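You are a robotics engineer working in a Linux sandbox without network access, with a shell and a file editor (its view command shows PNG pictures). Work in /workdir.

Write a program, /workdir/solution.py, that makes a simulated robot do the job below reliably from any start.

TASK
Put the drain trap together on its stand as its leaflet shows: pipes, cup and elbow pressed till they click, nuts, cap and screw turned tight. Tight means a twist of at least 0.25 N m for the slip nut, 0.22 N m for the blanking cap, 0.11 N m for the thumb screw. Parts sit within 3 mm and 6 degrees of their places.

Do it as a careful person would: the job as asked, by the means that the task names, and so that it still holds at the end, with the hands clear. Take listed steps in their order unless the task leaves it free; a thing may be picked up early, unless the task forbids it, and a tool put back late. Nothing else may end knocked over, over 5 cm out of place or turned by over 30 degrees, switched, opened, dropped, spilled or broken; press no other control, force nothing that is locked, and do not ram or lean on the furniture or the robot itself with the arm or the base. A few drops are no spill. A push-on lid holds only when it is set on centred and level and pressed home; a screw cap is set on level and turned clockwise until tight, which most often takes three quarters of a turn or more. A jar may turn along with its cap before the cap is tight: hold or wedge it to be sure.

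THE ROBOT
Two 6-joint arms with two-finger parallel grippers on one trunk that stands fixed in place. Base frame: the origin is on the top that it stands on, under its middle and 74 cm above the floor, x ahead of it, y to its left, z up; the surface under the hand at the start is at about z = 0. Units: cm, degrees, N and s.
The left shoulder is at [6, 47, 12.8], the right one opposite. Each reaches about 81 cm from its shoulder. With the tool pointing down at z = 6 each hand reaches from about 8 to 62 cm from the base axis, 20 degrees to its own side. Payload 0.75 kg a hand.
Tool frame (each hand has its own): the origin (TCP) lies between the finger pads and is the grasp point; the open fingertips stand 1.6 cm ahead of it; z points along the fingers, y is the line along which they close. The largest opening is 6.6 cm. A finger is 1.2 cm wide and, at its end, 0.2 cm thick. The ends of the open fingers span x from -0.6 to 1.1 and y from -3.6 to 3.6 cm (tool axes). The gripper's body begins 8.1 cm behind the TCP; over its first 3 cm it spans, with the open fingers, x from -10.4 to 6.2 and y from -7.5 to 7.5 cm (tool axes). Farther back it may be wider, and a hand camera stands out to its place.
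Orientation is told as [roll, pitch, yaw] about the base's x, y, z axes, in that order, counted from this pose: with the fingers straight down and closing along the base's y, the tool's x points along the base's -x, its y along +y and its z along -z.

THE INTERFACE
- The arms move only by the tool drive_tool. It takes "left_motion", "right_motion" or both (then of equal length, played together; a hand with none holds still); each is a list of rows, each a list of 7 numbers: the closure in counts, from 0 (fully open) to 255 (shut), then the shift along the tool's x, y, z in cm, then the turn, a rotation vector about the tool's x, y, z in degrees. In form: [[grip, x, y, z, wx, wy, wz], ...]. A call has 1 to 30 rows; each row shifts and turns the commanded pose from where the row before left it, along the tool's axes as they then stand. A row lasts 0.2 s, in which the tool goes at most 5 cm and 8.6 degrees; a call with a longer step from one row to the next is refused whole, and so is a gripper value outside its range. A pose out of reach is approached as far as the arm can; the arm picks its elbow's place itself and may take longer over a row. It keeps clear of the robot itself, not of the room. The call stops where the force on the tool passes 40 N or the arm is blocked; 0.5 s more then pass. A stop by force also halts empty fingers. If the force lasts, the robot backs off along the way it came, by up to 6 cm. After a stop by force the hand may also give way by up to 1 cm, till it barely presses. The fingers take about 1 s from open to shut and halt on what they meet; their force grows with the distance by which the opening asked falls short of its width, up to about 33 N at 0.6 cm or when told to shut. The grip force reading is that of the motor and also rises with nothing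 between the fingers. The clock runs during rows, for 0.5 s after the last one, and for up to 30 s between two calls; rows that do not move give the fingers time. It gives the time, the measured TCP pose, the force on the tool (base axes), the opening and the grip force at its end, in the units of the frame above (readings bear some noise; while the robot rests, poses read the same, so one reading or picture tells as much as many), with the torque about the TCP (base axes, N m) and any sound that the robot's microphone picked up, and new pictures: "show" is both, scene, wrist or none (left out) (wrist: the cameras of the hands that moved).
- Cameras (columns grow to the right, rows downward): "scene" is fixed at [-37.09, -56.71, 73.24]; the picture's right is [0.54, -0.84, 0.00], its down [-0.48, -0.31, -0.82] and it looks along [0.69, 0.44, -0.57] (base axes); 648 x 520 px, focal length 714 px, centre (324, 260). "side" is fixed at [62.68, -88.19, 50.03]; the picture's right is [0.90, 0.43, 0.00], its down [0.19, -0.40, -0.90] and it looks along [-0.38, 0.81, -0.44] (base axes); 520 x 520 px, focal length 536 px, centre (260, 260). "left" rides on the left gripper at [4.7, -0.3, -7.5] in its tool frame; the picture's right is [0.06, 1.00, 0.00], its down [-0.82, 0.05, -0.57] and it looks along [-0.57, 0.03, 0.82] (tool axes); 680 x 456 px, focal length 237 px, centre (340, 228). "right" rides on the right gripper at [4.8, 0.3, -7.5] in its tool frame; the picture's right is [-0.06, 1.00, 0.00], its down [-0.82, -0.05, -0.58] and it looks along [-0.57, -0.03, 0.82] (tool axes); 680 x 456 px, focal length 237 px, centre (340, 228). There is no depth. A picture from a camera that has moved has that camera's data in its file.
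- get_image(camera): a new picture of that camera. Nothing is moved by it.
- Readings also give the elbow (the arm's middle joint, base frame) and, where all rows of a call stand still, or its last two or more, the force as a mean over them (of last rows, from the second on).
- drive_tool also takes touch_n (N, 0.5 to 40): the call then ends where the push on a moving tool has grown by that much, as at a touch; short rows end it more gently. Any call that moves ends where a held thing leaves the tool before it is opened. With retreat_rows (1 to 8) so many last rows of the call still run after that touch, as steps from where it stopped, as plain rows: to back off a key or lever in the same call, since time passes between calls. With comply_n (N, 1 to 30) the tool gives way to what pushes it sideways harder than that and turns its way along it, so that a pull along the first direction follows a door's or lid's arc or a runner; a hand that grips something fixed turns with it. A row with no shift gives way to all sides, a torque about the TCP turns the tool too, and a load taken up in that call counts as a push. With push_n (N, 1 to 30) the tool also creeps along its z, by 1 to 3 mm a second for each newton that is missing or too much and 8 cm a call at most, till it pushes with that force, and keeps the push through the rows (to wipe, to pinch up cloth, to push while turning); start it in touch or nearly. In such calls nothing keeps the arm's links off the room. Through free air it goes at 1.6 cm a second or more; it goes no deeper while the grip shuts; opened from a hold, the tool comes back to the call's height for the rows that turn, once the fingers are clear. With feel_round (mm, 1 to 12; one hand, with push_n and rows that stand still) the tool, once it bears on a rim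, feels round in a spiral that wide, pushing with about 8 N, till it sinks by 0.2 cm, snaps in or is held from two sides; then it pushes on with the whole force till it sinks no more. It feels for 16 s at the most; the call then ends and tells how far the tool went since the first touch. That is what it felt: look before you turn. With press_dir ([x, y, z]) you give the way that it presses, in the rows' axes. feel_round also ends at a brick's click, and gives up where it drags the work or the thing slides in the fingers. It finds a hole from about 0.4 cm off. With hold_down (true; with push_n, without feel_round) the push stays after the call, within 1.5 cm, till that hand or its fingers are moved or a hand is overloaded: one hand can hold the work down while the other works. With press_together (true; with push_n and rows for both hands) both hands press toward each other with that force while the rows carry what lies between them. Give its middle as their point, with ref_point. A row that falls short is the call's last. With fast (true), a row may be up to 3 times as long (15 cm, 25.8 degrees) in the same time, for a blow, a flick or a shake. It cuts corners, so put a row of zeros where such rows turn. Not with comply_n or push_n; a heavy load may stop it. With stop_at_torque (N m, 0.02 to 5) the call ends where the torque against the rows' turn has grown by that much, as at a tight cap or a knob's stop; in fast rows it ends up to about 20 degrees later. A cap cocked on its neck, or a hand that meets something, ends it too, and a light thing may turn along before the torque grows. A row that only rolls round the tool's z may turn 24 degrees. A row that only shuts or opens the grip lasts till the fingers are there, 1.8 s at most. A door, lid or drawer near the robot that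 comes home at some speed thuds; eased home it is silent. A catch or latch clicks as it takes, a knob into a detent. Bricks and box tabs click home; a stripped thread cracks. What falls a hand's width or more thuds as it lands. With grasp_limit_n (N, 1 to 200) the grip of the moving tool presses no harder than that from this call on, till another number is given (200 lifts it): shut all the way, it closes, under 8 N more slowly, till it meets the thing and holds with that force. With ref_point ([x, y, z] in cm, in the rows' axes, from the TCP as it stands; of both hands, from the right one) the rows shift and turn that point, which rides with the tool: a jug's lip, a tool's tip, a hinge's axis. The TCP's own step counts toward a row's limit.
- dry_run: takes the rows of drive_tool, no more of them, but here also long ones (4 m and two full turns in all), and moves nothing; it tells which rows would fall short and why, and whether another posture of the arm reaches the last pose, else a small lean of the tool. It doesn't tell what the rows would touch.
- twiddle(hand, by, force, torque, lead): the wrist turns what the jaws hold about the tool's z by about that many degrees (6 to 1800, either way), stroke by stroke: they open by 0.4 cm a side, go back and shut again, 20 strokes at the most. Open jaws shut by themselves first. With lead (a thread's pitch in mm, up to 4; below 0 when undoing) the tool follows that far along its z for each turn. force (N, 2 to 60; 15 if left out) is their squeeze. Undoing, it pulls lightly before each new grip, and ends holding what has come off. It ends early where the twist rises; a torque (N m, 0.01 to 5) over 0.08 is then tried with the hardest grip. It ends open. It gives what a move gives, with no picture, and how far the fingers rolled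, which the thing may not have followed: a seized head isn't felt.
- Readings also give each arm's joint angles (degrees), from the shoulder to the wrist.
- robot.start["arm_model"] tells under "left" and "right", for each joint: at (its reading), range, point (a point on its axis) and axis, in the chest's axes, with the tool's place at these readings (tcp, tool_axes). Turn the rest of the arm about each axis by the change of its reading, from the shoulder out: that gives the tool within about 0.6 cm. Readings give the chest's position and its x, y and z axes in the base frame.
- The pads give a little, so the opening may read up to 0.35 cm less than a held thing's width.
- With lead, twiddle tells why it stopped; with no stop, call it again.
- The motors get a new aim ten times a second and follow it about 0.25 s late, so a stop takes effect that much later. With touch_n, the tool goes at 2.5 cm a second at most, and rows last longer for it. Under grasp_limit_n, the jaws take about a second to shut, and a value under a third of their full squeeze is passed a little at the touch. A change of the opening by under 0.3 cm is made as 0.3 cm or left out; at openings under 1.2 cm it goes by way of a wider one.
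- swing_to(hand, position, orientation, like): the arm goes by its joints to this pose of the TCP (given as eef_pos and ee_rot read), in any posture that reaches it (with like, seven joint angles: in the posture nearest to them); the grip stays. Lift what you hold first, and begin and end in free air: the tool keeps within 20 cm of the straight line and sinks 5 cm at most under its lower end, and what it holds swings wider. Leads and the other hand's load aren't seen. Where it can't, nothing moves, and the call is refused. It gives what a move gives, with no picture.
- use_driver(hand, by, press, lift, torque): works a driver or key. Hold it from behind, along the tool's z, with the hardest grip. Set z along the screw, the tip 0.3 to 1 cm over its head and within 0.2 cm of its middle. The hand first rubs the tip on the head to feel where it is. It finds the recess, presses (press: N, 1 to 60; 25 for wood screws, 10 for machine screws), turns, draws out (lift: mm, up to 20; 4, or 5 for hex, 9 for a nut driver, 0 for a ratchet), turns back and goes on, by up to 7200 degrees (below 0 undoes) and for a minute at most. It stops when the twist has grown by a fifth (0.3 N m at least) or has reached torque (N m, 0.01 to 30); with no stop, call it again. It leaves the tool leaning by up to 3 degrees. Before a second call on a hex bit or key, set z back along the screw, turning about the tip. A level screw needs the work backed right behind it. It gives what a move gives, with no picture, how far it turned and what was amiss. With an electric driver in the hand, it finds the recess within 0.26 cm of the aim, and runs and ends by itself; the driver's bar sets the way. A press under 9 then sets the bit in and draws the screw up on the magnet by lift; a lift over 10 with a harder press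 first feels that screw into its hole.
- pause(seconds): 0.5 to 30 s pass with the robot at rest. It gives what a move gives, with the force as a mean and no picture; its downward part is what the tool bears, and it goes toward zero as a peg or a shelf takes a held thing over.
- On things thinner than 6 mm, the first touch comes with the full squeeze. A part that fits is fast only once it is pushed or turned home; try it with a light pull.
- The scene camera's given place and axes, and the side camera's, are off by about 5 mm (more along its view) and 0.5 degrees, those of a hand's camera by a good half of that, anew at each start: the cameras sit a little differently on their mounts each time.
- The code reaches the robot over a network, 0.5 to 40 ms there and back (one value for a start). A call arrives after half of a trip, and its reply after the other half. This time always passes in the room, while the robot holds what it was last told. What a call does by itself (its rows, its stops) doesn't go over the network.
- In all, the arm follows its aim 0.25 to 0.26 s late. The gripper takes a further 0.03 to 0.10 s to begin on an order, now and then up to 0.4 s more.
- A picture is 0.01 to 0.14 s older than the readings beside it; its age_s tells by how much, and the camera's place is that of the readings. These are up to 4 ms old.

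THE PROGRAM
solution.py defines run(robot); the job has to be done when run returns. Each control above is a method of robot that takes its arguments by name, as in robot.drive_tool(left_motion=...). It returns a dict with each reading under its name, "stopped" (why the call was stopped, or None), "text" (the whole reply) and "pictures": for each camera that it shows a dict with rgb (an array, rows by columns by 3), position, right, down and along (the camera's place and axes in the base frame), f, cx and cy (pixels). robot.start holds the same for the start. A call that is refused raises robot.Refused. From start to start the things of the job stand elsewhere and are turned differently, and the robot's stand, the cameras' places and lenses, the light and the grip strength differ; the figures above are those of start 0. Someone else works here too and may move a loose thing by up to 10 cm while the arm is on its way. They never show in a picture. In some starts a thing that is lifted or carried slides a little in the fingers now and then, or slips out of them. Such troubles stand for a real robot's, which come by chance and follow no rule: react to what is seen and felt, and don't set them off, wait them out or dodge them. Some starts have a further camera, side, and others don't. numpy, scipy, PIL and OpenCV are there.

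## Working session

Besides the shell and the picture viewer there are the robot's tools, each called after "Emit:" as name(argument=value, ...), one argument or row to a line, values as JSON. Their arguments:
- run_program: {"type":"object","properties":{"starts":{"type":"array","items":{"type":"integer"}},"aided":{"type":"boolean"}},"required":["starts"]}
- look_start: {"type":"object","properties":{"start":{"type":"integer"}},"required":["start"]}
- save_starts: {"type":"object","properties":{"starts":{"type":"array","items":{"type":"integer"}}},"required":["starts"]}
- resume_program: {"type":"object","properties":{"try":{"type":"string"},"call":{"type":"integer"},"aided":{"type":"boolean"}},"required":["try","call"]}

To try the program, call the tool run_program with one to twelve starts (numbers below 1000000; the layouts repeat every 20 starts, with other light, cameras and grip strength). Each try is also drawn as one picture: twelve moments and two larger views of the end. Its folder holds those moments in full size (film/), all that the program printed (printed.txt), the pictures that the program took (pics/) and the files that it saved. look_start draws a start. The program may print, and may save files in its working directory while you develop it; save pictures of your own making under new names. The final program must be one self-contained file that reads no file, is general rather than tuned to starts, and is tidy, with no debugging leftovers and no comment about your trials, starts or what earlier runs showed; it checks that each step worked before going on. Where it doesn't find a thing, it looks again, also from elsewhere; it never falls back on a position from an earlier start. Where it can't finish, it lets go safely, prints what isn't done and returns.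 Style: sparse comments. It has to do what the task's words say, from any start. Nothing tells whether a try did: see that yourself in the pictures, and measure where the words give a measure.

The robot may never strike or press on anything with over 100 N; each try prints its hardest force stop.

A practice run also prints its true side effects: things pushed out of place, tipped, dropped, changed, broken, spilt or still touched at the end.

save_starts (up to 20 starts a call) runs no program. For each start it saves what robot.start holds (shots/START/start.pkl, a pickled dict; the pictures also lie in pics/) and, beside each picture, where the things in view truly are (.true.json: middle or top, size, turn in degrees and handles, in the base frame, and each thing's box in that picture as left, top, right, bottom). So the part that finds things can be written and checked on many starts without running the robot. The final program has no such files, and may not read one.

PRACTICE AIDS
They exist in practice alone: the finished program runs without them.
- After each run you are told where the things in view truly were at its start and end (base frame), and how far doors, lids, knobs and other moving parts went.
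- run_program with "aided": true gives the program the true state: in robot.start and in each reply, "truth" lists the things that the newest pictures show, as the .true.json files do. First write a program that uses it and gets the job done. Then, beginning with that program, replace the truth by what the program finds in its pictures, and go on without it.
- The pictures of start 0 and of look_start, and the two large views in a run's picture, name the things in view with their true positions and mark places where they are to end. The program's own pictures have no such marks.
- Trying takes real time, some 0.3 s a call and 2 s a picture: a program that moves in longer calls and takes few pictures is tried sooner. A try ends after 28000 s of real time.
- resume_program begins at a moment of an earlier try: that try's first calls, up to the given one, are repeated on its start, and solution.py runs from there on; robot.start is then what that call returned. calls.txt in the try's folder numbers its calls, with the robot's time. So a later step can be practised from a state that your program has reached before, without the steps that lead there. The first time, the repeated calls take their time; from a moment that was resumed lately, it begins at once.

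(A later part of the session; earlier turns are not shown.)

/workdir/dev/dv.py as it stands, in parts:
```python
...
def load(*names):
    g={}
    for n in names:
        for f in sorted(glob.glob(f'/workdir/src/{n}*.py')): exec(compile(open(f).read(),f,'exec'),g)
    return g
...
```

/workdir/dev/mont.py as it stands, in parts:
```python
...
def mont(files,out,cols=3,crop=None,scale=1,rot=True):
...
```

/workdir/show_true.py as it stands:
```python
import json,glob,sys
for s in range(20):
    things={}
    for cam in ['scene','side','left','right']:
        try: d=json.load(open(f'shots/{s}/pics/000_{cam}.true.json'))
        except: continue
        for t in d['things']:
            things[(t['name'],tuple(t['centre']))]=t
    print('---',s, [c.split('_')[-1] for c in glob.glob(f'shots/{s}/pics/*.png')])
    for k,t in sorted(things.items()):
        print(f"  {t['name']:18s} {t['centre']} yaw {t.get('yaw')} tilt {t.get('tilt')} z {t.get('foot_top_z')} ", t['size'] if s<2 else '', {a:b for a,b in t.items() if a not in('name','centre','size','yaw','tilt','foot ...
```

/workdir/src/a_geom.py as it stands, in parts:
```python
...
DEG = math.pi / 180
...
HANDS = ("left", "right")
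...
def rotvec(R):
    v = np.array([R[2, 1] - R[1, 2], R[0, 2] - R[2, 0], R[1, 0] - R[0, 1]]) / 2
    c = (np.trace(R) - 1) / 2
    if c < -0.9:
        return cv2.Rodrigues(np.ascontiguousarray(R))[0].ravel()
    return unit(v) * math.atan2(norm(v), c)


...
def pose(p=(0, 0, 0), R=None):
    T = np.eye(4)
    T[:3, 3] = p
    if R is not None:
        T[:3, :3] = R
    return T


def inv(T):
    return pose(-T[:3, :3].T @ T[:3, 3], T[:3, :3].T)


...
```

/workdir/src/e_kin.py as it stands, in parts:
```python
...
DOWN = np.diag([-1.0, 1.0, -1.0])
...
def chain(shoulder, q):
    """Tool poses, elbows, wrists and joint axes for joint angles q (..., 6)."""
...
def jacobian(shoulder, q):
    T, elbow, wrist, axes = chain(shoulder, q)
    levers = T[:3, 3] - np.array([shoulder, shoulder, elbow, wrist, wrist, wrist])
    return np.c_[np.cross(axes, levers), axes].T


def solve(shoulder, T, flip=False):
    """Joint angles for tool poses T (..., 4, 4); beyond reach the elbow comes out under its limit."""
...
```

```bash
cd /workdir; cat src/e_kin.py src/f_parts.py dev/dv.py dev/lib0.py dev/e3.py
```

```text
# ---------------------------------------------------------------- arm kinematics

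UPPER, FORE, WRIST = np.array([5.955, 0, 30.0]), 30.0, 19.98
LIMITS = np.array([(-170, 170), (-100, 68), (20, 172), (-170, 170), (-102, 123), (-171, 171)]) * DEG
DOWN = np.diag([-1.0, 1.0, -1.0])


def turns(axis, a):
    """Rotation matrices about one coordinate axis for an array of angles."""
    a = np.asarray(a, float)
    R = np.zeros(a.shape + (3, 3))
    i, j = (axis + 1) % 3, (axis + 2) % 3
    R[..., axis, axis] = 1
    R[..., i, i] = R[..., j, j] = np.cos(a)
    R[..., j, i] = np.sin(a)
    R[..., i, j] = -R[..., j, i]
    return R


def chain(shoulder, q):
    """Tool poses, elbows, wrists and joint axes for joint angles q (..., 6)."""
    q = np.asarray(q, float)
    pan = turns(2, q[..., 0])
    fore = pan @ turns(1, q[..., 1] + q[..., 2])
    rolled = fore @ turns(2, q[..., 3])
    R = rolled @ turns(1, q[..., 4]) @ turns(2, q[..., 5])
    elbow = shoulder + pan @ turns(1, q[..., 1]) @ UPPER
    wrist = elbow + FORE * fore[..., 2]
    T = np.zeros(q.shape[:-1] + (4, 4))
    T[..., :3, :3], T[..., :3, 3], T[..., 3, 3] = R, wrist + WRIST * R[..., 2], 1
    axes = np.stack([pan[..., 2], pan[..., 1], pan[..., 1], fore[..., 2], rolled[..., 1], R[..., 2]], -2)
    return T, elbow, wrist, axes


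def jacobian(shoulder, q):
    T, elbow, wrist, axes = chain(shoulder, q)
    levers = T[:3, 3] - np.array([shoulder, shoulder, elbow, wrist, wrist, wrist])
    return np.c_[np.cross(axes, levers), axes].T


def solve(shoulder, T, flip=False):
    """Joint angles for tool poses T (..., 4, 4); beyond reach the elbow comes out under its limit."""
    w = T[..., :3, 3] - WRIST * T[..., :3, 2] - shoulder
    r, upper, lean = np.hypot(w[..., 0], w[..., 1]), norm(UPPER), math.atan2(UPPER[0], UPPER[2])
    bend = np.arccos(np.clip((r * r + w[..., 2] ** 2 - upper ** 2 - FORE ** 2) / (2 * upper * FORE), -1, 1))
    q0 = np.arctan2(w[..., 1], w[..., 0])
    q1 = np.arctan2(r, w[..., 2]) - np.arctan2(FORE * np.sin(bend), upper + FORE * np.cos(bend)) - lean
    R = np.swapaxes(turns(2, q0) @ turns(1, q1 + bend + lean), -1, -2) @ T[..., :3, :3]
    s = -1 if flip else 1
    return np.stack([q0, q1, bend + lean, np.arctan2(s * R[..., 1, 2], s * R[..., 0, 2]),
                     s * np.arccos(np.clip(R[..., 2, 2], -1, 1)), np.arctan2(s * R[..., 2, 1], -s * R[..., 2, 0])], -1)


# ---------------------------------------------------------------- the stand and the parts

BOARD_TOP = 0.9
INLET, OUTLET, BRANCH = np.array([0, 1.07, 10.95]), np.array([0, -7.46, 10.95]), np.array([0, 8.59, 9.48])
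BOARD = Box((-8, -34, 0), (18, 34, BOARD_TOP), 1, 0.3)
PLATE = Box((-5, -12, BOARD_TOP), (5, 12, 1.88), 1, 0.5)
SOCKET = [(0, -3.6, 0), (2.08, -3.6, 0), (2.08, -2.0, 0), (2.17, -2.0, 0.3), (2.17, -0.14), (2.06, 0, 0.4), (1.8, 0, 0.4),
          (1.64, -0.15), (1.64, -2.0, 0.4), (0, -2.0)]
SPOUT = [(0, -2.8, 0), (1.28, -2.8, 0), (1.28, -1.3, 0), (1.37, -1.25, 0), (1.37, -0.3, 0.3), (1.26, 0), (0.66, 0, 0.5),
         (0.66, 0.12, 0), (0.55, 0.23, 0.5), (0, 0.23)]
BEND = [(0, (INLET[1] + OUTLET[1]) / 2 + 4.265 * math.cos(a), 8.3 - 4.265 * math.sin(a)) for a in np.linspace(0, math.pi, 5)]
PIPEWORK = ([rod(a, b, 2.0) for a, b in zip(BEND, BEND[1:])] + [rod((0, 1, 5.6), (0, 9.4, 5.0), 1.2), rod((0, 8.6, 5), (0, 8.6, 7), 1.2),
            Box((-1.2, 7.2, 1.9), (1.2, 9.2, 4.2)), Box((-2.3, -4.6, 1.9), (2.3, -1.8, 3.6))])
MOUTHS = [Lathe(SOCKET, pose(INLET)), Lathe(SOCKET, pose(OUTLET)), Lathe(SPOUT, pose(BRANCH))]
import pickle,json,glob,sys,time
import numpy as np,cv2
from scipy.spatial.transform import Rotation as Rot
np.set_printoptions(precision=3,suppress=True,linewidth=170)
def load(*names):
    g={}
    for n in names:
        for f in sorted(glob.glob(f'/workdir/src/{n}*.py')): exec(compile(open(f).read(),f,'exec'),g)
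    return g
def tool_read(r,h):
    T=np.eye(4);T[:3,:3]=Rot.from_euler('xyz',r[h+'_ee_rot'],degrees=True).as_matrix()@np.diag([-1.,1,-1]);T[:3,3]=r[h+'_eef_pos'];return T
def draw(view,sets,scale=2,crop=None,gamma=1):
    im=view.rgb
    if gamma!=1: im=(255*(im/255.)**gamma).astype(np.uint8)
    x0,y0,x1,y1=crop or (0,0,im.shape[1],im.shape[0])
    x0,y0,x1,y1=map(int,(x0,y0,x1,y1))
    im=cv2.copyMakeBorder(im,400,400,400,400,cv2.BORDER_CONSTANT)[y0+400:y1+400,x0+400:x1+400]
    im=cv2.resize(im,None,fx=scale,fy=scale,interpolation=cv2.INTER_CUBIC)
    cols=[(0,255,0),(255,0,255),(255,0,0),(0,255,255),(255,255,0)]
    for i,X in enumerate(sets):
        if len(X)==0: continue
        uv=(view.project(X)[0]+0.5-[x0,y0])*scale-0.5
        for u,v in uv:
            if abs(u)<1e4 and abs(v)<1e4: cv2.circle(im,(int(round(u*8)),int(round(v*8))),7,cols[i%5],-1,cv2.LINE_8,3)
    return im
def sheet(ims,out,cols=3,labels=None):
    h=max(i.shape[0] for i in ims);w=max(i.shape[1] for i in ims)
    W=np.zeros((h*((len(ims)+cols-1)//cols),w*min(cols,len(ims)),3),np.uint8)
    for k,im in enumerate(ims):
        y,x=(k//cols)*h,(k%cols)*w;W[y:y+im.shape[0],x:x+im.shape[1]]=im
        if labels:
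            cv2.putText(W,str(labels[k]),(x+3,y+13),0,0.45,(0,0,0),3);cv2.putText(W,str(labels[k]),(x+3,y+13),0,0.45,(255,255,0),1)
    cv2.imwrite(out,W[...,::-1])
def mount_of(g,r,h):
    M=g['inv'](tool_read(r,h))@g['View'](r['pictures'][h]).T
    v=g['View'](r['pictures'][h],M);v.gap=r[h+'_finger_gap']
    f=g['search']([v],g['finger_edges'],np.eye(4),g['spread'](0.25,0.25))
    return g['inv'](f.T)@M
def hough(views,Ts,rs,zs,n=48):
    """mean edge evidence for circles (r,z) about the z axis of Ts"""
    acc=np.zeros((len(zs),len(rs)));cnt=np.zeros_like(acc)
    th=np.arange(n)*2*np.pi/n
    Z,R,TH=np.meshgrid(zs,rs,th,indexing='ij')
    X=np.stack([R*np.cos(TH),R*np.sin(TH),Z],-1).reshape(-1,3);t=np.stack([-np.sin(TH),np.cos(TH),0*Z],-1).reshape(-1,3)
    for v,T in zip(views,Ts):
        Xw=X@T[:3,:3].T+T[:3,3];uv,dep=v.project(Xw);u2=v.project(Xw+1e-3*t@T[:3,:3].T)[0]-uv
        nn=np.c_[-u2[:,1],u2[:,0]]/(np.linalg.norm(u2,axis=1)[:,None]+1e-12)
        def g(o):
            at=(uv+o*nn).astype(np.float32).reshape(len(zs),-1,2)
            J=cv2.remap(v.tensor(),at,None,cv2.INTER_LINEAR).reshape(-1,3)
            a=J[:,0]*nn[:,0]**2+2*J[:,1]*nn[:,0]*nn[:,1]+J[:,2]*nn[:,1]**2
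            return a,J
        a,J=g(0);s=np.maximum(3*a-2*(J[:,0]+J[:,2]),0);s=s/(s+25)*np.clip(a/(np.maximum(g(-1)[0],g(1)[0])+1e-3),0,1.3)**2
        ok=(v.look_up(v.free,uv)>0)&(dep>2)
        acc+=(s*ok).reshape(len(zs),len(rs),n).mean(2);cnt+=ok.reshape(len(zs),len(rs),n).mean(2)
    return acc/np.maximum(cnt,1e-6)
def show_map(H,rs,zs,px=100,outline=None):
    im=cv2.applyColorMap((255*np.clip((H-np.percentile(H,30))/(H.max()-np.percentile(H,30)),0,1)).astype(np.uint8),cv2.COLORMAP_INFERNO)[::-1,:,::-1]
    k=px*(rs[1]-rs[0]);im=cv2.resize(np.ascontiguousarray(im),None,fx=k,fy=k,interpolation=cv2.INTER_LINEAR)
    to=lambda r,z:(int((r-rs[0])*px+k/2),int((zs[-1]-z)*px+k/2))
    for z in np.arange(np.ceil(zs[0]*2)/2,zs[-1],.5): cv2.putText(im,'%.1f'%z,to(rs[0],z-.04),0,.4,(255,255,255));cv2.line(im,to(rs[0]+.3,z),to(rs[0]+.4,z),(255,255,255))
    for r in np.arange(np.ceil(rs[0]*2)/2,rs[-1],.5): cv2.line(im,to(r,zs[0]),to(r,zs[0]+.1),(255,255,255));cv2.putText(im,'%.1f'%r,to(r-.1,zs[0]+.13),0,.4,(255,255,255))
    if outline is not None: cv2.polylines(im,[np.array([to(*p[:2]) for p in outline])],True,(0,255,0),1)
    return im
def hpeaks(H,rs,zs,k=8):
    m=(H==cv2.dilate(H,np.ones((7,5))));i,j=np.nonzero(m);o=np.argsort(-H[i,j])[:k]
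    return [(round(float(rs[j[a]]),2),round(float(zs[i[a]]),2),round(float(H[i[a],j[a]]),2)) for a in o]
def total_score(make,P,items,sig=.8):
    sh=make(P);a=b=0
    for v,T,blk in items:
        X,t,w=v.edges([(s,T@s.at) for s in sh],blk,4.)
        if not len(X): continue
        uv,n,_=v.lines(X,t,T[:3,3]);o,s=v.peaks(uv,n,3)
        a+=(s*np.exp(-.5*(o/sig)**2)).max(1)@w-.3*w.sum();b+=w.sum()
    return a,b
def tune(make,P,items,keys,steps=(.08,.04,.02)):
    for st in steps:
        for k in keys:
            xs=P[k]+st*np.arange(-2,3);ys=[total_score(make,{**P,k:x},items)[0] for x in xs]
            P[k]=round(float(xs[int(np.argmax(ys))]),3)
    a,b=total_score(make,P,items);return a/b+.3
import numpy as np, time, os, pickle
from scipy.spatial.transform import Rotation as Rot
R0=np.diag([-1.,1,-1])
def rot_of(e): return Rot.from_euler('xyz',e,degrees=True).as_matrix()@R0
def eul_of(R): return Rot.from_matrix(R@R0).as_euler('xyz',degrees=True)
def rv(v): return Rot.from_rotvec(np.radians(v)).as_matrix()
class Bot:
    def __init__(s,robot):
        s.r=robot; s.last=robot.start; s.grip={'left':0,'right':0}; s.log=[]
        s.cmd={h:s.pose(h) for h in('left','right')}
    def pose(s,h): return np.array(s.last[h+'_eef_pos']),rot_of(s.last[h+'_ee_rot'])
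    def rows(s,h,p,R,step=3.,turn=7.,p0=None,R0_=None):
        p0,Ra=s.cmd[h]
        w=Rot.from_matrix(Ra.T@R).as_rotvec(degrees=True)
        n=int(max(1,np.ceil(np.linalg.norm(p-p0)/step),np.ceil(np.linalg.norm(w)/turn)))
        out=[];Rc=Ra
        for i in range(n):
            out.append([s.grip[h],*(Rc.T@(p-p0)/n),*(w/n)]); Rc=Rc@rv(w/n)
        return [[float(x) for x in r] for r in out]
    def go(s,h,p,R,show='none',step=3.,turn=7.,still=0,**kw):
        p=np.array(p,float); rows=s.rows(h,p,R,step,turn)+[[s.grip[h],0,0,0,0,0,0]]*still
        while rows:
            part,rows=rows[:30],rows[30:]
            a={h+'_motion':part}
            if show!='none' and not rows: a['show']=show
            s.last=s.r.drive_tool(**a,**kw)
            if s.last['stopped']: break
        s.cmd[h]=(p,R)
        pm,Rm=s.pose(h)
        print(h,'cmd',np.round(p,2),np.round(eul_of(R),1),'err',np.round(pm-p,2),np.round(Rot.from_matrix(Rm@R.T).as_rotvec(degrees=True),1),'F',s.last[h+'_wrist_force'],s.last['stopped'],'t',s.last['t'])
        s.log.append(s.last)
        return s.last
def run(robot):
    t0=time.time(); print('begin',time.ctime())
    b=Bot(robot)
    by=[t for t in robot.start['truth'] if t['name']=='waste gasket'][0]['centre'][1]-20
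    rng=np.random.default_rng(1)
    for h,sg in(('left',1),('right',-1)):
        o='right' if h=='left' else 'left'
        b.go(o,[36,-sg*30,26],rot_of([0,0,0]))
        for i,(x,y,z,e) in enumerate([(33,15,22,(0,0,0)),(33,8,16,(0,0,0)),(33,8,16,(0,0,-50)),(33,8,16,(0,0,-110)),(33,8,16,(0,0,50)),(30,10,16,(-25,-10,-50)),(28,15,18,(-30,-20,-50)),(42,20,14,(0,0,0)),(44,20,16,(0,0,-90)),(36,28,12,(0,0,-90)),(36,28,12,(0,20,0))]):
            t1=time.time()
            b.go(h,(x,sg*y,z),rot_of([sg*e[0],e[1],sg*e[2]]),still=2)
            t2=time.time()
            r=robot.get_image(camera=h); b.log[-1]['pictures']=r['pictures']; b.log[-1]['hand']=h; b.log[-1]['cmd']=b.cmd[h]
            print('real',round(t2-t1,2),round(time.time()-t2,2))
        b.go(h,(36,sg*30,26),rot_of([0,0,0]))
        for g in (0,80,160,255):
            b.grip[h]=g
            b.go(h,(40,sg*25,26),rot_of([0,-30,0]),still=6,show='wrist'); b.log[-1]['hand']=h; b.log[-1]['cmd']=b.cmd[h]; print(b.last[h+'_finger_gap'])
        b.grip[h]=0
    pickle.dump(b.log,open('log.pkl','wb'))
    print('end',time.ctime(),time.time()-t0)
```

```bash
cd /workdir; cat dev/e2.py dev/w4.py dev/w2.py dev/mont.py; ls runs/003_start3/pics | head -80; python3 show_true.py | head -30
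```

```text
def run(robot):
    b=Bot(robot)
    b.go('right',[25,-30,25],rot_of([0,0,0]))
    b.go('left',(45,36,26),rot_of([0,-40,0]))
    n=np.array([-.89,0,.45])
    for y,z in [(42,20),(32,20),(22,20),(51,12.5),(42,12.5),(32,12.5),(22,12.5),(51,4.5),(37,4.5),(24,5.5)]:
        p=np.array([57.4+.5*z,y,z])+n*5+[0,0,3.5]
        b.go('left',p,rot_of([0,-35,0]),show='wrist',still=2)
    b.go('left',(40,30,22),rot_of([0,0,0]))
    T={}
    for t in robot.start['truth']: T.setdefault(t['name'],[]).append(np.array(t['centre']))
    for h,pts in (('left',[(28.8,22.5,2),(28.8,14.5,2),(35.1,34.8,3),(51.1,23.1,2),(53.4,11.2,2),(49.1,5.2,3),(52.2,-1.9,2)]),('right',[(43.6,-9.3,3),(54,-13,1),(34.7,-26.2,2),(28.8,-25.5,2),(35.7,-35.3,2),(46.3,-37.4,3)])):
        for c in pts:
            c=np.array(c)
            b.go(h,c+[0,0,12],rot_of([0,0,0]))
            b.go(h,c+[1.5,0,5],rot_of([0,0,0]),show='wrist',still=2)
            b.go(h,c+[0,0,12],rot_of([0,0,0]))
        if h=='left':
            b.go(h,(40,20,22),rot_of([0,0,0]))
            for y in (2.5,-5):
                b.go(h,(35,y,15),rot_of([0,0,0]),show='wrist',still=2)
                b.go(h,(28,y,14),rot_of([0,-30,0]),show='wrist',still=2)
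            b.go(h,(25,25,22),rot_of([0,0,0]))
        else:
            b.go(h,(40,-25,22),rot_of([0,0,0]))
            for y in (-13,-5,2.5):
                b.go(h,(35,y,15),rot_of([0,0,0]),show='wrist',still=2)
                b.go(h,(28,y,14),rot_of([0,-30,0]),show='wrist',still=2)
    pickle.dump(b.log,open('log.pkl','wb'))
from dv import *
G=load('a','b','c','d','e','f');globals().update(G)
cal=pickle.load(open('dev/cal.pkl','rb'))
def feats(S,q,T,mode):
    J=jacobian(S,q);R=T[:3,:3];F=[J]
    _,el,wr,ax=chain(S,q)
    if 't' in mode: F.append(np.kron(np.eye(2),R)[:,[0,1,2,3,4]])
    if 'b' in mode: F.append(np.r_[np.eye(3),np.zeros((3,3))])
    if 'g' in mode:
        rad=np.array([math.cos(q[0]),math.sin(q[0]),0]);cm=wr+8*R[:,2]
        F.append(np.c_[J[:,1]*((cm-S)@rad+(el-S)@rad)/60,J[:,2]*((cm-el)@rad)/30,J[:,4]*(np.cross(ax[4],R[:,2])[2]),J[:,3]*np.cross(ax[3],R[:,2])[2]])
    return np.hstack(F)
for mode in('','t','tb','tbg'):
  allr=[]
  for s in(3,7,11,13):
    for h in HANDS:
        S=np.array([6,47 if h=='left' else -47,12.8]);A=[];b=[];Wt=[]
        for c in cal:
            if c['s']==s and c['h']==h:
                q=solve(S,c['read']);d=untwist(c['true']@inv(c['read']),c['read'][:3,3])
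                Wi=np.linalg.cholesky(np.linalg.inv(c['C']+spread(.03,.1))).T
                A.append(feats(S,q,c['read'],mode));b.append(d);Wt.append(Wi)
        n=A[0].shape[1];pr=np.r_[np.ones(6)*3*DEG,([.1,.1,.1,.3*DEG,.3*DEG] if 't' in mode else []),([.3]*3 if 'b' in mode else []),([1*DEG]*4 if 'g' in mode else [])]
        x=np.linalg.lstsq(np.vstack([w@a for w,a in zip(Wt,A)]+[np.diag(1/pr)]),np.concatenate([w@d for w,d in zip(Wt,b)]+[np.zeros(n)]),rcond=None)[0]
        res=np.array([d-a@x for a,d in zip(A,b)])*[1,1,1,1/DEG,1/DEG,1/DEG];allr.append(res)
        if mode in('','tbg'): print(s,h,(x[:6]/DEG).round(1),np.round(x[6:]/pr[6:],1))
  r=np.concatenate(allr);print(mode,'rms',np.sqrt((r**2).mean(0)),'med',np.median(np.abs(r),0))
print(np.mean(allr[::2],0).round(2));print(np.sqrt(np.array([np.diag(c['C']) for c in cal[:12]])).round(3))
# friction
for h in HANDS:
  S=np.array([6,47 if h=='left' else -47,12.8]);prev=None
  for c in cal:
    if c['s']==3 and c['h']==h:
        q=solve(S,c['read'])
        if prev is not None and h=='right':
            qc=solve(S,pose(*c['r']['cmd']));print('move',((q-prev)/DEG).round(0),'err',((q-qc)/DEG).round(2),'F',c['r'][h+'_mean force'])
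        prev=q
from dv import *
G=load('a','b','c','d');globals().update(G)
cal=pickle.load(open('dev/cal.pkl','rb'))
V=[]
for c in cal:
    if 1<=c['k']<=7 and c['s'] in(3,7):
        V.append(hand_view(c['r']['pictures'][c['h']],c['M'],inv(c['Tw'])@c['true'],6.6))
L=pickle.load(open('runs/003_start3/log.pkl','rb'));st=pickle.load(open('shots/3/start.pkl','rb'));M=mount_of(G,st,'right')
def ring(ri,ro,z0,z1,p): return Lathe([(ri,z0,.3),(ro,z0,.5),(ro,z1),(ri,z1)],pose(p))
def make(P):
    g=type('P',(),P)
    return [Box((-8,-34,0),(18,34,.9),1,.3),Box((-g.px,-g.py,.9),(g.px,g.py,g.pz),1,.5),ring(g.si,g.so,1.8,2.4,(-3.5,28,0)),ring(g.si,g.so,1.8,2.4,(-3.5,-28,0)),ring(g.gi,g.go,1.8,2.2,(-3.5,20,0)),ring(g.wi,g.wo,1.8,2.2,(-3.5,-20,0)),
     Lathe([(0,g.mz-3.3,0),(g.ro,g.mz-3.3,0),(g.ro,g.mz-.1,.5),(g.ro-.1,g.mz,.5),(g.ri,g.mz),(g.ri,g.mz-2,0),(0,g.mz-2)],pose((0,g.my,0))),
     Lathe([(0,g.rz-3.3,0),(g.ro,g.rz-3.3,0),(g.ro,g.rz-.1,.5),(g.ro-.1,g.rz,.5),(g.ri,g.rz),(g.ri,g.rz-2,0),(0,g.rz-2)],pose((0,g.ry,0))),
     Lathe([(0,g.bz-2,0),(g.bo,g.bz-2,0),(g.bo,g.bz),(g.bi,g.bz,.5),(g.bi,g.bt),(0,g.bt)],pose((0,g.by,0)))]
P=dict(px=5,py=12,pz=1.9,si=1.6,so=2,gi=2.05,go=2.8,wi=.65,wo=1.25,ro=2.05,ri=1.65,mz=10.9,my=1.09,rz=9.4,ry=-7.5,bz=8.5,bt=8.8,bo=1.25,bi=.6,by=8.5)
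W=make(P)
for r in L[-6:]:
    Tt=tool_read(r,'right');v=hand_view(r['pictures']['right'],M,pose((-32.3,5.5,0))@Tt,6.6);c=Tt[:3,3]-(32.3,-5.5,0)
    f=search([v],lambda view,T:view.edges(place(W[:7],T@pose(-c))),pose(c),spread(.5,2.5),tries=6000,keep=5);v.T=inv(f.T@pose(-c))@v.T;V.append(v)
for y,z,ri,ro in((-7.5,9.4,1.65,2.05),(8.5,8.5,.6,1.25)):
    vs=[v for v in V if norm(v.eye-(0,y,z))<22]
    f=search(vs,edges_for([Lathe([(ri,-.5,0),(ro,-.5,0),(ro,0),(ri,0)])]),pose((0,y,z)),spread((.05,.5,.8),.01),tries=4000,keep=8);print(f.T[:3,3],f.score,len(vs))
    if y<0: P['ry'],P['rz']=f.T[1:3,3]
    else: P['by'],P['bz']=f.T[1:3,3];P['bt']=P['bz']+.3
for it in range(3):
    print(tune(make,P,[(v,np.eye(4),[]) for v in V],list(P),(.06,.02) if it==0 else (.02,)),P)
    W=make(P)
    for v in V:
        c=v.eye.copy();f=refine([v],lambda view,T:view.edges(place(W,T@pose(-c))),pose(c),spread(.3,1),reach=3);v.T=inv(f.T@pose(-c))@v.T
ims=[]
for y,z in((P['my'],P['mz']),(P['ry'],P['rz']),(P['by'],P['bz'])):
    vs=[v for v in V if norm(v.eye-(0,y,z))<18]
    rs=np.arange(0.2,2.6,.02);zs=np.arange(z-3.5,z+1,.02)
    H=hough(vs,[pose((0,y,0))]*len(vs),rs,zs,36);print(hpeaks(H,rs,zs));ims.append(show_map(H,rs,zs,130))
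v=V[-3];uv=v.project(np.array([0,0,7.]))[0];ims.append(draw(v,[v.edges(place(W,np.eye(4)))[0]],2.4,(uv[0]-170,uv[1]-120,uv[0]+170,uv[1]+120))[::-1,::-1])
cv2.imwrite('v/a.png',np.hstack([i[:570] for i in ims])[...,::-1])
for v in V: v.lighten()
pickle.dump([(v.rgb,v.T,v.free) for v in V],open('dev/standviews.pkl','wb'))
import sys,glob
from PIL import Image,ImageDraw
def mont(files,out,cols=3,crop=None,scale=1,rot=True):
    ims=[]
    for f in files:
        im=Image.open(f).convert('RGB')
        if rot and ('left' in f or 'right' in f): im=im.rotate(180)
        if crop: im=im.crop(crop)
        if scale!=1: im=im.resize((int(im.width*scale),int(im.height*scale)),Image.LANCZOS)
        ImageDraw.Draw(im).text((3,3),f.split('/')[-1],fill=(255,255,0)); ims.append(im)
    w=max(i.width for i in ims);h=max(i.height for i in ims)
    W=Image.new('RGB',(w*cols,h*((len(ims)+cols-1)//cols)))
    for i,im in enumerate(ims): W.paste(im,((i%cols)*w,(i//cols)*h))
    W.save(out)
000_left.json
000_left.png
000_right.json
000_right.png
000_scene.json
000_scene.png
000_side.json
000_side.png
003_left.json
003_left.png
005_left.json
005_left.png
006_left.json
006_left.png
007_left.json
007_left.png
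009_left.json
009_left.png
010_left.json
010_left.png
011_left.json
011_left.png
012_left.json
012_left.png
014_left.json
014_left.png
015_left.json
015_left.png
019_left.json
019_left.png
023_left.json
023_left.png
026_left.json
026_left.png
030_left.json
030_left.png
034_left.json
034_left.png
037_left.json
037_left.png
041_left.json
041_left.png
045_left.json
045_left.png
046_left.json
046_left.png
047_left.json
047_left.png
049_left.json
049_left.png
053_right.json
053_right.png
056_right.json
056_right.png
060_right.json
060_right.png
064_right.json
064_right.png
067_right.json
067_right.png
071_right.json
071_right.png
075_right.json
075_right.png
076_right.json
076_right.png
078_right.json
078_right.png
079_right.json
079_right.png
080_right.json
080_right.png
081_right.json
081_right.png
--- 0 ['scene.png', 'left.png', 'right.png', 'side.png']
  blanking cap       [47.3, 0.3, 1.0] yaw 134.0 tilt 0 z [0.0, 1.9]  [3.6, 3.6, 1.9] 
  branch washer      [23.8, -25.5, 2.0] yaw -90.0 tilt 0 z [1.8, 2.2]  [2.5, 2.5, 0.4] 
  long pipe          [35.7, -2.6, 2.5] yaw -34.0 tilt 90 z [0.9, 4.0]  [3.1, 3.1, 8.2] 
  outlet elbow       [36.3, -31.3, 2.6] yaw 111.0 tilt 90 z [0.5, 4.6]  [5.0, 3.5, 4.6] 
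  pipe seal          [23.8, -33.5, 2.1] yaw -90.0 tilt 0 z [1.8, 2.4]  [4.0, 4.0, 0.6] 
  pipe seal          [23.8, 22.5, 2.1] yaw -90.0 tilt 0 z [1.8, 2.4]  [4.0, 4.0, 0.6] 
  short pipe         [41.0, -20.2, 2.4] yaw 111.0 tilt 90 z [0.9, 4.0]  [3.1, 3.1, 6.2] 
  slip nut           [26.9, 29.7, 1.6] yaw -83.0 tilt 15 z [-0.1, 3.3]  [5.0, 5.0, 2.0] 
  slip nut           [37.6, -43.5, 1.0] yaw 170.0 tilt 0 z [0.0, 2.0]  [5.0, 5.0, 2.0] 
  strainer dome      [48.9, -24.4, 1.4] yaw -94.0 tilt 89 z [0.0, 2.9]  [2.9, 2.9, 3.8] 
  thumb screw        [41.5, 5.9, 1.8] yaw 85.0 tilt 90 z [0.9, 2.7]  [1.8, 1.8, 4.1] 
  trap parts board   [32.3, -5.5, 1.1] yaw -90.0 tilt 0 z [0.0, 2.2]  [68.0, 26.0, 2.2] 
  trap stand         [27.3, -5.5, 5.9] yaw -90.0 tilt 0 z [0.9, 10.9]  [24.0, 10.0, 10.0] 
  waste cup          [51.1, 24.2, 3.2] yaw -47.0 tilt 123 z [-0.9, 7.3]  [5.2, 5.2, 4.2] 
  waste flange       [32.3, 14.5, 1.7] yaw -90.0 tilt 0 z [0.9, 2.5]  [5.6, 5.6, 1.6] 
  waste gasket       [23.8, 14.5, 2.0] yaw -90.0 tilt 0 z [1.8, 2.2]  [5.6, 5.6, 0.4] 
--- 1 ['scene.png', 'left.png', 'right.png', 'side.png']
  blanking cap       [49.6, -21.6, 1.9] yaw 12.0 tilt 0 z [0.9, 2.8]  [3.6, 3.6, 1.9] 
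  branch washer      [28.8, -25.5, 2.0] yaw -90.0 tilt 0 z [1.8, 2.2]  [2.5, 2.5, 0.4] 
  long pipe          [53.8, 8.9, 1.5] yaw -93.0 tilt 90 z [0.0, 3.1]  [3.1, 3.1, 8.2] 
  outlet elbow       [44.7, -41.1, 2.1] yaw -172.0 tilt 75 z [-1.0, 5.1]  [5.0, 3.5, 4.6] 
  pipe seal          [28.8, -33.5, 2.1] yaw -90.0 tilt 0 z [1.8, 2.4]  [4.0, 4.0, 0.6] 
  pipe seal          [28.8, 22.5, 2.1] yaw -90.0 tilt 0 z [1.8, 2.4]  [4.0, 4.0, 0.6] 
  short pipe         [52.5, -15.2, 1.9] yaw 0.0 tilt 102 z [-0.4, 4.3]  [3.1, 3.1, 6.2] 
  slip nut           [39.5, 26.4, 1.9] yaw 143.0 tilt 0 z [0.9, 2.9]  [5.0, 5.0, 2.0] 
  slip nut           [49.0, -31.9, 1.9] yaw 40.0 tilt 0 z [0.9, 2.9]  [5.0, 5.0, 2.0] 
  strainer dome      [37.2, -20.4, 2.8] yaw 83.0 tilt 0 z [0.9, 4.7]  [2.9, 2.9, 3.8] 
  thumb screw        [36.2, 9.3, 1.8] yaw 138.0 tilt 90 z [0.7, 2.8]  [1.8, 1.8, 4.1] 
  trap parts board   [37.3, -5.5, 1.1] yaw -90.0 tilt 0 z [0.0, 2.2]  [68.0, 26.0, 2.2] Traceback (most recent call last):
  File "/workdir/show_true.py", line 11, in <module>
    print(f"  {t['name']:18s} {t['centre']} yaw {t.get('yaw')} tilt {t.get('tilt')} z {t.get('foot_top_z')} ", t['size'] if s<2 else '', {a:b for a,b in t.items() if a not in('name','centre','size','yaw','tilt','foot_top_z','box')} or '')
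    ~~~~~^^^^^^^^^^^^^^^^^^^^^^^^^^^^^^^^^^^^^^^^^^^^^^^^^^^^^^^^^^^^^^^^^^^^^^^^^^^^^^^^^^^^^^^^^^^^^^^^^^^^^^^^^^^^^^^^^^^^^^^^^^^^^^^^^^^^^^^^^^^^^^^^^^^^^^^^^^^^^^^^^^^^^^^^^^^^^^^^^^^^^^^^^^^^^^^^^^^^^^^^^^^^^^^^^^^^^^^^^^^^^^^^^^^^^
BrokenPipeError: [Errno 32] Broken pipe
```

View /workdir/start0/pics/000_scene.png

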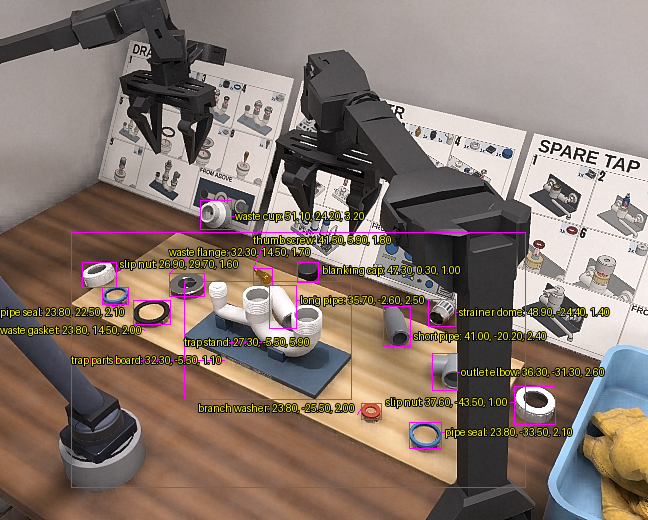

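```bash
cd /workdir; cat > dev/m1.py <<'E'
from mont import *
P='runs/003_start3/pics/'
f=[P+n+'_left.png' for n in '019 023 026 030 034 037 041'.split()]+[P+n+'_right.png' for n in '053 056 060 064 067 071'.split()]
mont(f,'v/a.png',cols=5,crop=(260,150,420,310),scale=2.2)
E
python3 dev/m1.py; python3 show_true.py 2>/dev/null| sed -n '/--- 3/,/--- 4/p'
```

```text
--- 3 ['scene.png', 'left.png', 'right.png', 'side.png']
  blanking cap       [34.7, -26.2, 1.9] yaw 29.0 tilt 0 z [0.9, 2.8]   
  branch washer      [28.8, -25.5, 2.0] yaw -90.0 tilt 0 z [1.8, 2.2]   
  long pipe          [53.4, 11.2, 1.6] yaw 16.0 tilt 90 z [-0.3, 3.6]   
  outlet elbow       [46.3, -37.4, 2.6] yaw 86.0 tilt 90 z [0.5, 4.6]   
  pipe seal          [28.8, -33.5, 2.1] yaw -90.0 tilt 0 z [1.8, 2.4]   
  pipe seal          [28.8, 22.5, 2.1] yaw -90.0 tilt 0 z [1.8, 2.4]   
  short pipe         [43.6, -9.3, 2.4] yaw 176.0 tilt 90 z [0.9, 4.0]   
  slip nut           [35.7, -35.3, 1.9] yaw -51.0 tilt 0 z [0.9, 2.9]   
  slip nut           [51.1, 23.1, 1.7] yaw 142.0 tilt 17 z [-0.3, 3.7]   
  strainer dome      [49.1, 5.2, 2.8] yaw -95.0 tilt 0 z [0.9, 4.7]   
  thumb screw        [54.0, -13.0, 0.9] yaw 103.0 tilt 90 z [0.0, 1.8]   
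  trap parts board   [37.3, -5.5, 1.1] yaw -90.0 tilt 0 z [0.0, 2.2]   
  trap stand         [32.3, -5.5, 5.9] yaw -90.0 tilt 0 z [0.9, 10.9]   
  waste cup          [35.1, 34.8, 2.1] yaw 153.0 tilt 0 z [0.0, 4.3]   
  waste flange       [52.2, -1.9, 1.2] yaw 18.0 tilt 14 z [-0.4, 2.7]   
  waste gasket       [28.8, 14.5, 2.0] yaw -90.0 tilt 0 z [1.8, 2.2]   
--- 4 ['scene.png', 'left.png', 'right.png', 'side.png']
```

View /workdir/v/a.png

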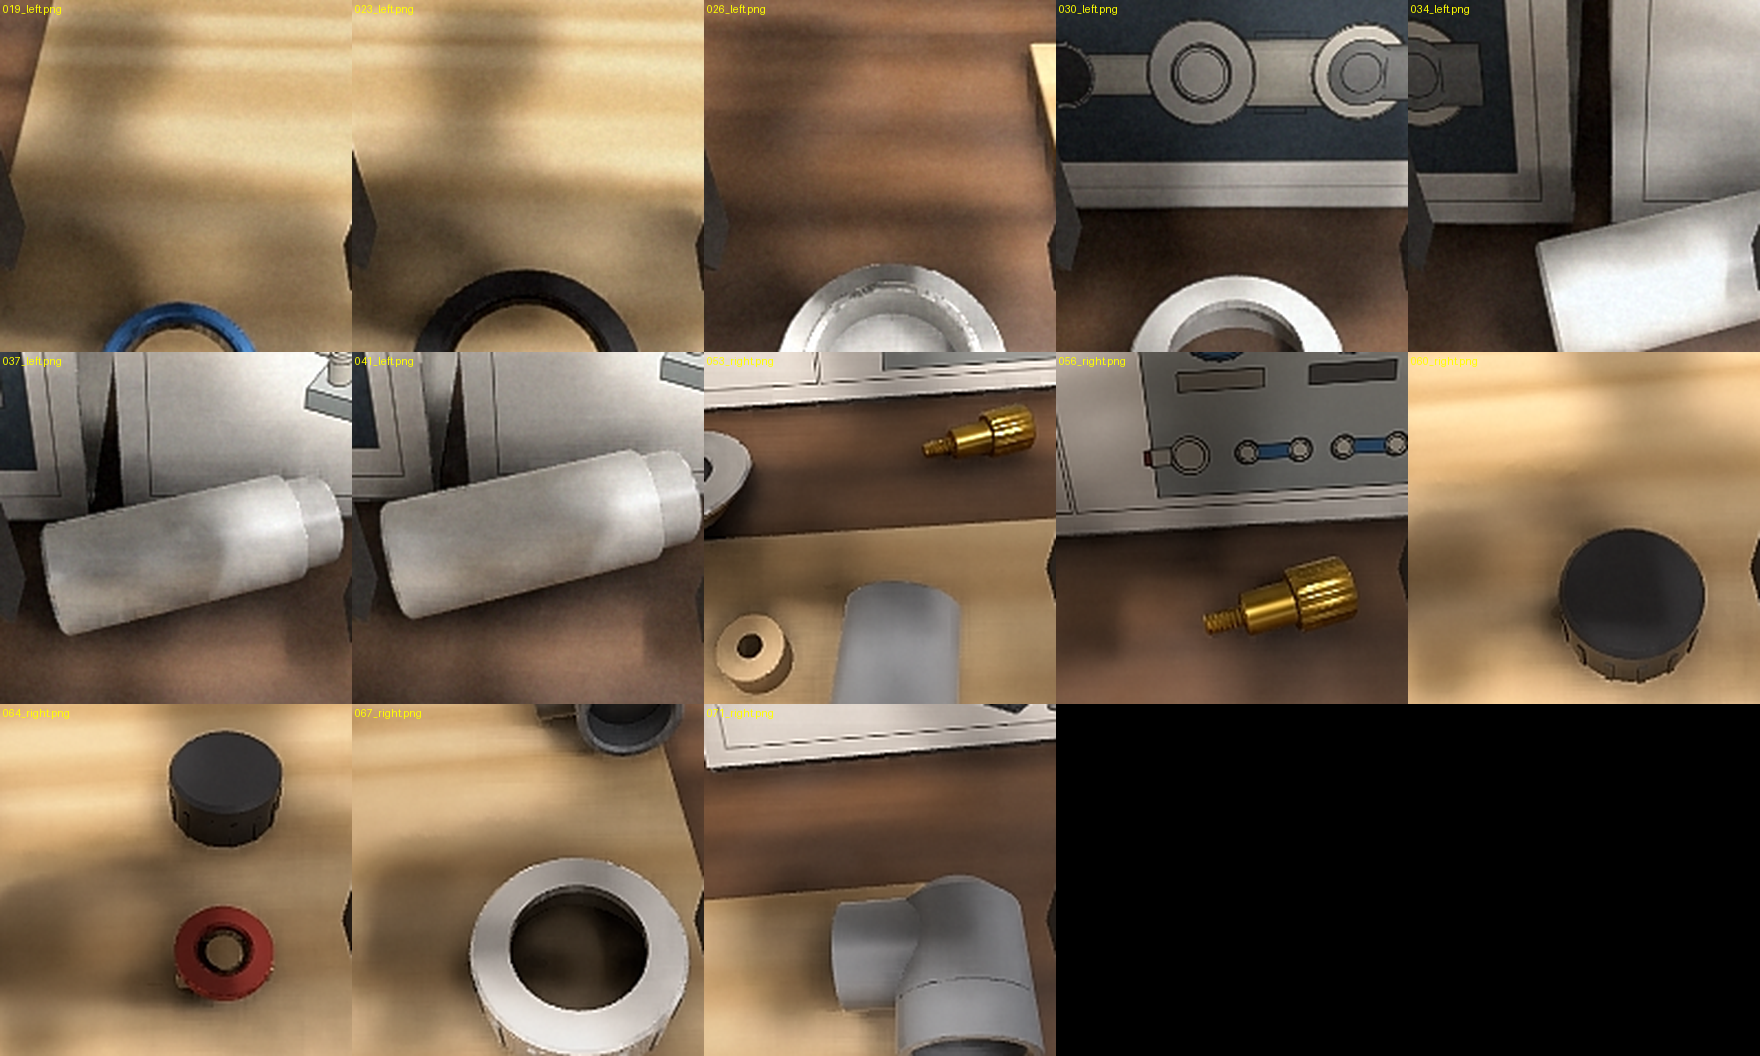

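```bash
cd /workdir; cat > dev/w5.py <<'E'
from dv import *
G=load('a','b','c','d','e','f');globals().update(G)
cal=pickle.load(open('dev/cal.pkl','rb'))
for s in(3,7,11,13):
  for h in HANDS:
    S=np.array([6,47 if h=='left' else -47,12.8]);A=[];L=[];Sg=[];prev=None
    for c in cal:
        if c['s']==s and c['h']==h:
            q=solve(S,c['read']);qc=solve(S,pose(*c['r']['cmd']))
            if abs(q-qc).max()<3*DEG and prev is not None:
                J=jacobian(S,q);w=np.r_[np.array(c['r'][h+'_mean force'])/100,c['r'][h+'_torque']]
                A.append(J.T@w);L.append((qc-q)/DEG);Sg.append(np.sign(q-prev))
            prev=q
    A=np.array(A);L=np.array(L)
    out=[]
    for j in range(6):
        p=np.polyfit(A[:,j],L[:,j],1);out.append('%.2f %+.2f (%.2f)'%(p[0],p[1],np.std(L[:,j]-np.polyval(p,A[:,j]))))
    print(s,h,len(A),' | '.join(out))
for s in range(20):
    st=pickle.load(open(f'shots/{s}/start.pkl','rb'))
    if s==0: print(st['arm_model']['right'],st['text'][:1500])
    m=st['arm_model']
    print(s,st['chest position'],[np.round(j['point'],2).tolist() for j in m['right']['joints'][:2]] if 'joints' in m['right'] else '',st['right_eef_pos'],st['left_eef_pos'])
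E
python3 dev/w5.py
```

```text
Traceback (most recent call last):
  File "/workdir/dev/w5.py", line 9, in <module>
    q=solve(S,c['read']);qc=solve(S,pose(*c['r']['cmd']))
                                          ~~~~~~^^^^^^^
KeyError: 'cmd'
```

```bash
cd /workdir; sed -i "s/if c\['s'\]==s and c\['h'\]==h:/if c['s']==s and c['h']==h and 'cmd' in c['r']:/" dev/w5.py; python3 dev/w5.py
```

```text
3 left 10 0.33 -0.07 (0.11) | 0.46 -0.24 (0.60) | -0.13 +0.12 (0.20) | 1.02 +0.04 (0.18) | 0.01 -0.06 (0.33) | -3.68 +0.02 (0.34)
3 right 10 0.12 +0.01 (0.12) | 0.20 +0.03 (0.54) | -0.10 -0.06 (0.22) | -0.09 -0.18 (0.32) | 0.02 +0.11 (0.26) | -4.79 +0.20 (0.30)
7 left 10 0.11 +0.02 (0.08) | 0.97 -0.34 (0.49) | -0.14 -0.06 (0.17) | 0.25 +0.08 (0.20) | 0.03 +0.07 (0.18) | -0.51 -0.08 (0.15)
7 right 10 0.24 -0.08 (0.08) | 1.36 -0.25 (0.52) | -0.17 -0.16 (0.15) | 0.02 -0.08 (0.24) | 0.05 +0.19 (0.26) | -2.10 -0.01 (0.20)
11 left 10 0.05 -0.04 (0.10) | 0.75 -0.20 (0.69) | -0.10 +0.03 (0.13) | 0.03 +0.10 (0.25) | -0.05 -0.04 (0.17) | -3.63 -0.14 (0.26)
11 right 10 0.19 +0.06 (0.05) | 1.03 -0.20 (0.50) | -0.15 -0.15 (0.15) | 0.99 -0.20 (0.20) | -0.00 +0.15 (0.28) | -2.62 +0.06 (0.19)
13 left 10 0.09 +0.04 (0.11) | 1.28 -0.34 (0.65) | -0.15 -0.06 (0.18) | 0.82 +0.10 (0.19) | -0.01 +0.21 (0.31) | -3.35 -0.02 (0.17)
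13 right 10 0.07 -0.05 (0.08) | 1.26 -0.52 (0.29) | -0.18 -0.08 (0.26) | 0.36 -0.03 (0.27) | 0.04 +0.09 (0.35) | -4.13 -0.10 (0.24)
{'at': [50.94, 12.33, 0.0, 70.54, 0.03, 97.91, 50.89], 'range': [[-175.0, 175.0], [-104.0, 70.0], [0.0, 0.0], [2.0, 178.0], [-175.0, 175.0], [-105.0, 126.0], [-175.0, 175.0]], 'point': [[6.0, -47.0, -4.8], [6.0, -47.0, 0.0], [6.0, -47.0, 0.0], [13.7, -37.51, 28.04], [26.21, -22.1, 30.52], [32.46, -14.39, 31.76], [32.37, -14.5, 21.29]], 'axis': [[0.0, 0.0, 1.0], [-0.7765, 0.6301, 0.0], [0.0, 0.0, 0.0], [-0.7765, 0.6301, 0.0], [0.6253, 0.7705, 0.1241], [-0.7765, 0.6301, 0.0004], [-0.009, -0.0103, -0.9999]], 'slides': [False, False, False, False, False, False, False], 'tcp': [32.29, -14.6, 11.79], 'tool_axes': [[-1.0, -0.0002, 0.0082], [-0.0002, 0.9999, -0.0103], [-0.0082, -0.0103, -0.9999]]} t: 0.0
left_eef_pos: [32.74, 13.62, 27.21]
left_ee_rot: [0.5, 0.3, -0.1]
left_wrist_force: [-0.4, 0.8, 0.5]
left_torque: [0.01, 0.01, -0.01]
left_finger_gap: 6.59
left_finger_force: 0.1
left_joint angles: [51.3, 15.7, 0.0, 60.6, 0.0, 104.3, 51.1]
left_elbow: [14.7, 36.19, 40.09]
right_eef_pos: [32.3, -14.59, 24.58]
right_ee_rot: [-0.6, 0.5, 0.0]
right_wrist_force: [0.1, -0.5, -0.3]
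right_torque: [0.02, -0.02, 0.02]
right_finger_gap: 6.59
right_finger_force: 0.0
right_joint angles: [50.9, 12.3, 0.0, 70.5, 0.0, 97.9, 50.9]
right_elbow: [13.71, -37.49, 40.81]
chest position: [0.0, 0.02, 12.8]
chest axes: [[1.0, 0.0, 0.0], [0.0, 1.0, 0.0], [0.0, 0.0, 1.0]]
0 [0.0, 0.02, 12.8]  [32.3, -14.59, 24.58] [32.74, 13.62, 27.21]
1 [0.01, 0.02, 12.81]  [28.28, -6.42, 27.37] [29.93, 18.99, 28.28]
2 [0.01, 0.01, 12.8]  [27.01, -10.62, 28.8] [32.25, 14.72, 27.67]
3 [0.0, -0.01, 12.81]  [34.55, -7.75, 24.42] [30.25, 18.46, 24.62]
4 [-0.01, -0.01, 12.8]  [32.66, -13.71, 24.53] [30.52, 18.04, 24.64]
5 [0.02, -0.0, 12.8]  [34.82, -6.64, 24.43] [32.28, 31.35, 29.12]
6 [0.0, 0.01, 12.78]  [39.59, -47.02, 20.42] [32.29, 31.61, 24.7]
7 [0.01, -0.01, 12.81]  [32.55, -14.03, 24.58] [31.95, 15.35, 24.6]
8 [-0.0, 0.0, 12.81]  [34.37, -8.67, 24.45] [38.14, 27.27, 24.61]
9 [0.0, 0.02, 12.79]  [33.6, -11.22, 24.56] [30.19, 18.61, 28.61]
10 [0.01, -0.0, 12.81]  [39.32, -61.82, 23.05] [34.07, 36.0, 30.31]
11 [-0.0, -0.0, 12.8]  [32.63, -13.82, 24.62] [32.95, 13.07, 24.61]
12 [-0.01, 0.01, 12.8]  [34.77, -6.81, 24.42] [31.06, 17.05, 24.59]
13 [-0.0, 0.0, 12.8]  [33.08, -12.6, 24.56] [31.19, 16.87, 28.93]
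14 [0.02, -0.0, 12.79]  [28.06, -7.37, 26.84] [40.69, 30.28, 24.68]
15 [-0.02, 0.01, 12.8]  [31.64, -16.07, 26.63] [30.85, 17.51, 27.35]
16 [-0.0, 0.01, 12.8]  [37.16, -65.98, 23.28] [28.82, 20.65, 28.72]
17 [-0.0, 0.01, 12.81]  [27.72, -8.51, 28.04] [31.0, 17.31, 29.55]
18 [0.0, -0.02, 12.79]  [39.57, -46.95, 20.46] [33.97, 24.47, 24.65]
19 [-0.03, 0.0, 12.81]  [38.65, -63.15, 23.04] [27.17, 22.78, 31.78]
```

```bash
cd /workdir; cat > dev/e4.py <<'E'

import pickle
from scipy.spatial.transform import Rotation as Rot
def run(robot):
    S={'left':np.array([6,47,12.8]),'right':np.array([6,-47,12.8])}
    rd=lambda r,h: pose(r[h+'_eef_pos'],Rot.from_euler('xyz',r[h+'_ee_rot'],degrees=True).as_matrix()@DOWN)
    aim={h:solve(S[h],rd(robot.start,h)) for h in HANDS};log=[]
    def go(Q,n=1,still=0,tag='',**kw):
        a={}
        for h in HANDS:
            Ts=chain(S[h],np.linspace(aim[h],Q[h],n+1))[0]
            a[h+'_motion']=[[0,*map(float,(inv(A)@B)[:3,3]),*map(float,rotvec((inv(A)@B)[:3,:3])/DEG)] for A,B in zip(Ts,Ts[1:])]+[[0]*7]*still
            aim[h]=Q[h]
        r=robot.drive_tool(**a,**kw);r.pop('pictures',0)
        log.append((tag,{h:aim[h].copy() for h in HANDS},{h:solve(S[h],rd(r,h)) for h in HANDS},r))
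        if r['stopped']: print(r['stopped'])
    for k,(p,e) in enumerate([((32,14,22),(0,0,0)),((32,28,20),(0,0,-30)),((42,20,14),(0,-25,0))]):
        Q={h:solve(S[h],pose((p[0],sg*p[1],p[2]),Rot.from_euler('xyz',(sg*e[0],e[1],sg*e[2]),degrees=True).as_matrix()@DOWN)) for h,sg in(('left',1),('right',-1))}
        go(Q,15,tag='far')
        go({h:Q[h]+1.5*DEG for h in HANDS},3,tag='up')
        for i in range(9): go({h:aim[h]-.3*DEG for h in HANDS},tag='-')
        go(dict(aim),1,8,tag='still')
        for i in range(9): go({h:aim[h]+.3*DEG for h in HANDS},tag='+')
        for i in range(4): go({h:aim[h]+.08*DEG for h in HANDS},tag='+s')
        go(dict(aim),1,20,tag='still')
        go({h:Q[h]-1.5*DEG for h in HANDS},1,tag='down')
        go(dict(aim),1,3,tag='still')
        for rep in (1,-1):
            a={}
            for h in HANDS:
                Ts=chain(S[h],np.array([aim[h]]+[Q[h]+rep*np.array([.4,1,.6,.7,.6,.8])*DEG*x for x in (1.6,-1.2,1.0,-.8,.6,-.4,0)]))[0]
                a[h+'_motion']=[[0,*map(float,(inv(A)@B)[:3,3]),*map(float,rotvec((inv(A)@B)[:3,:3])/DEG)] for A,B in zip(Ts,Ts[1:])];aim[h]=Q[h]
            r=robot.drive_tool(**a);r.pop('pictures',0);log.append(('dither',dict(aim),{h:solve(S[h],rd(r,h)) for h in HANDS},r))
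    pickle.dump(log,open('log.pkl','wb'))
E
cat src/a_geom.py src/e_kin.py dev/e4.py > solution.py
```

```text
(no output)
```

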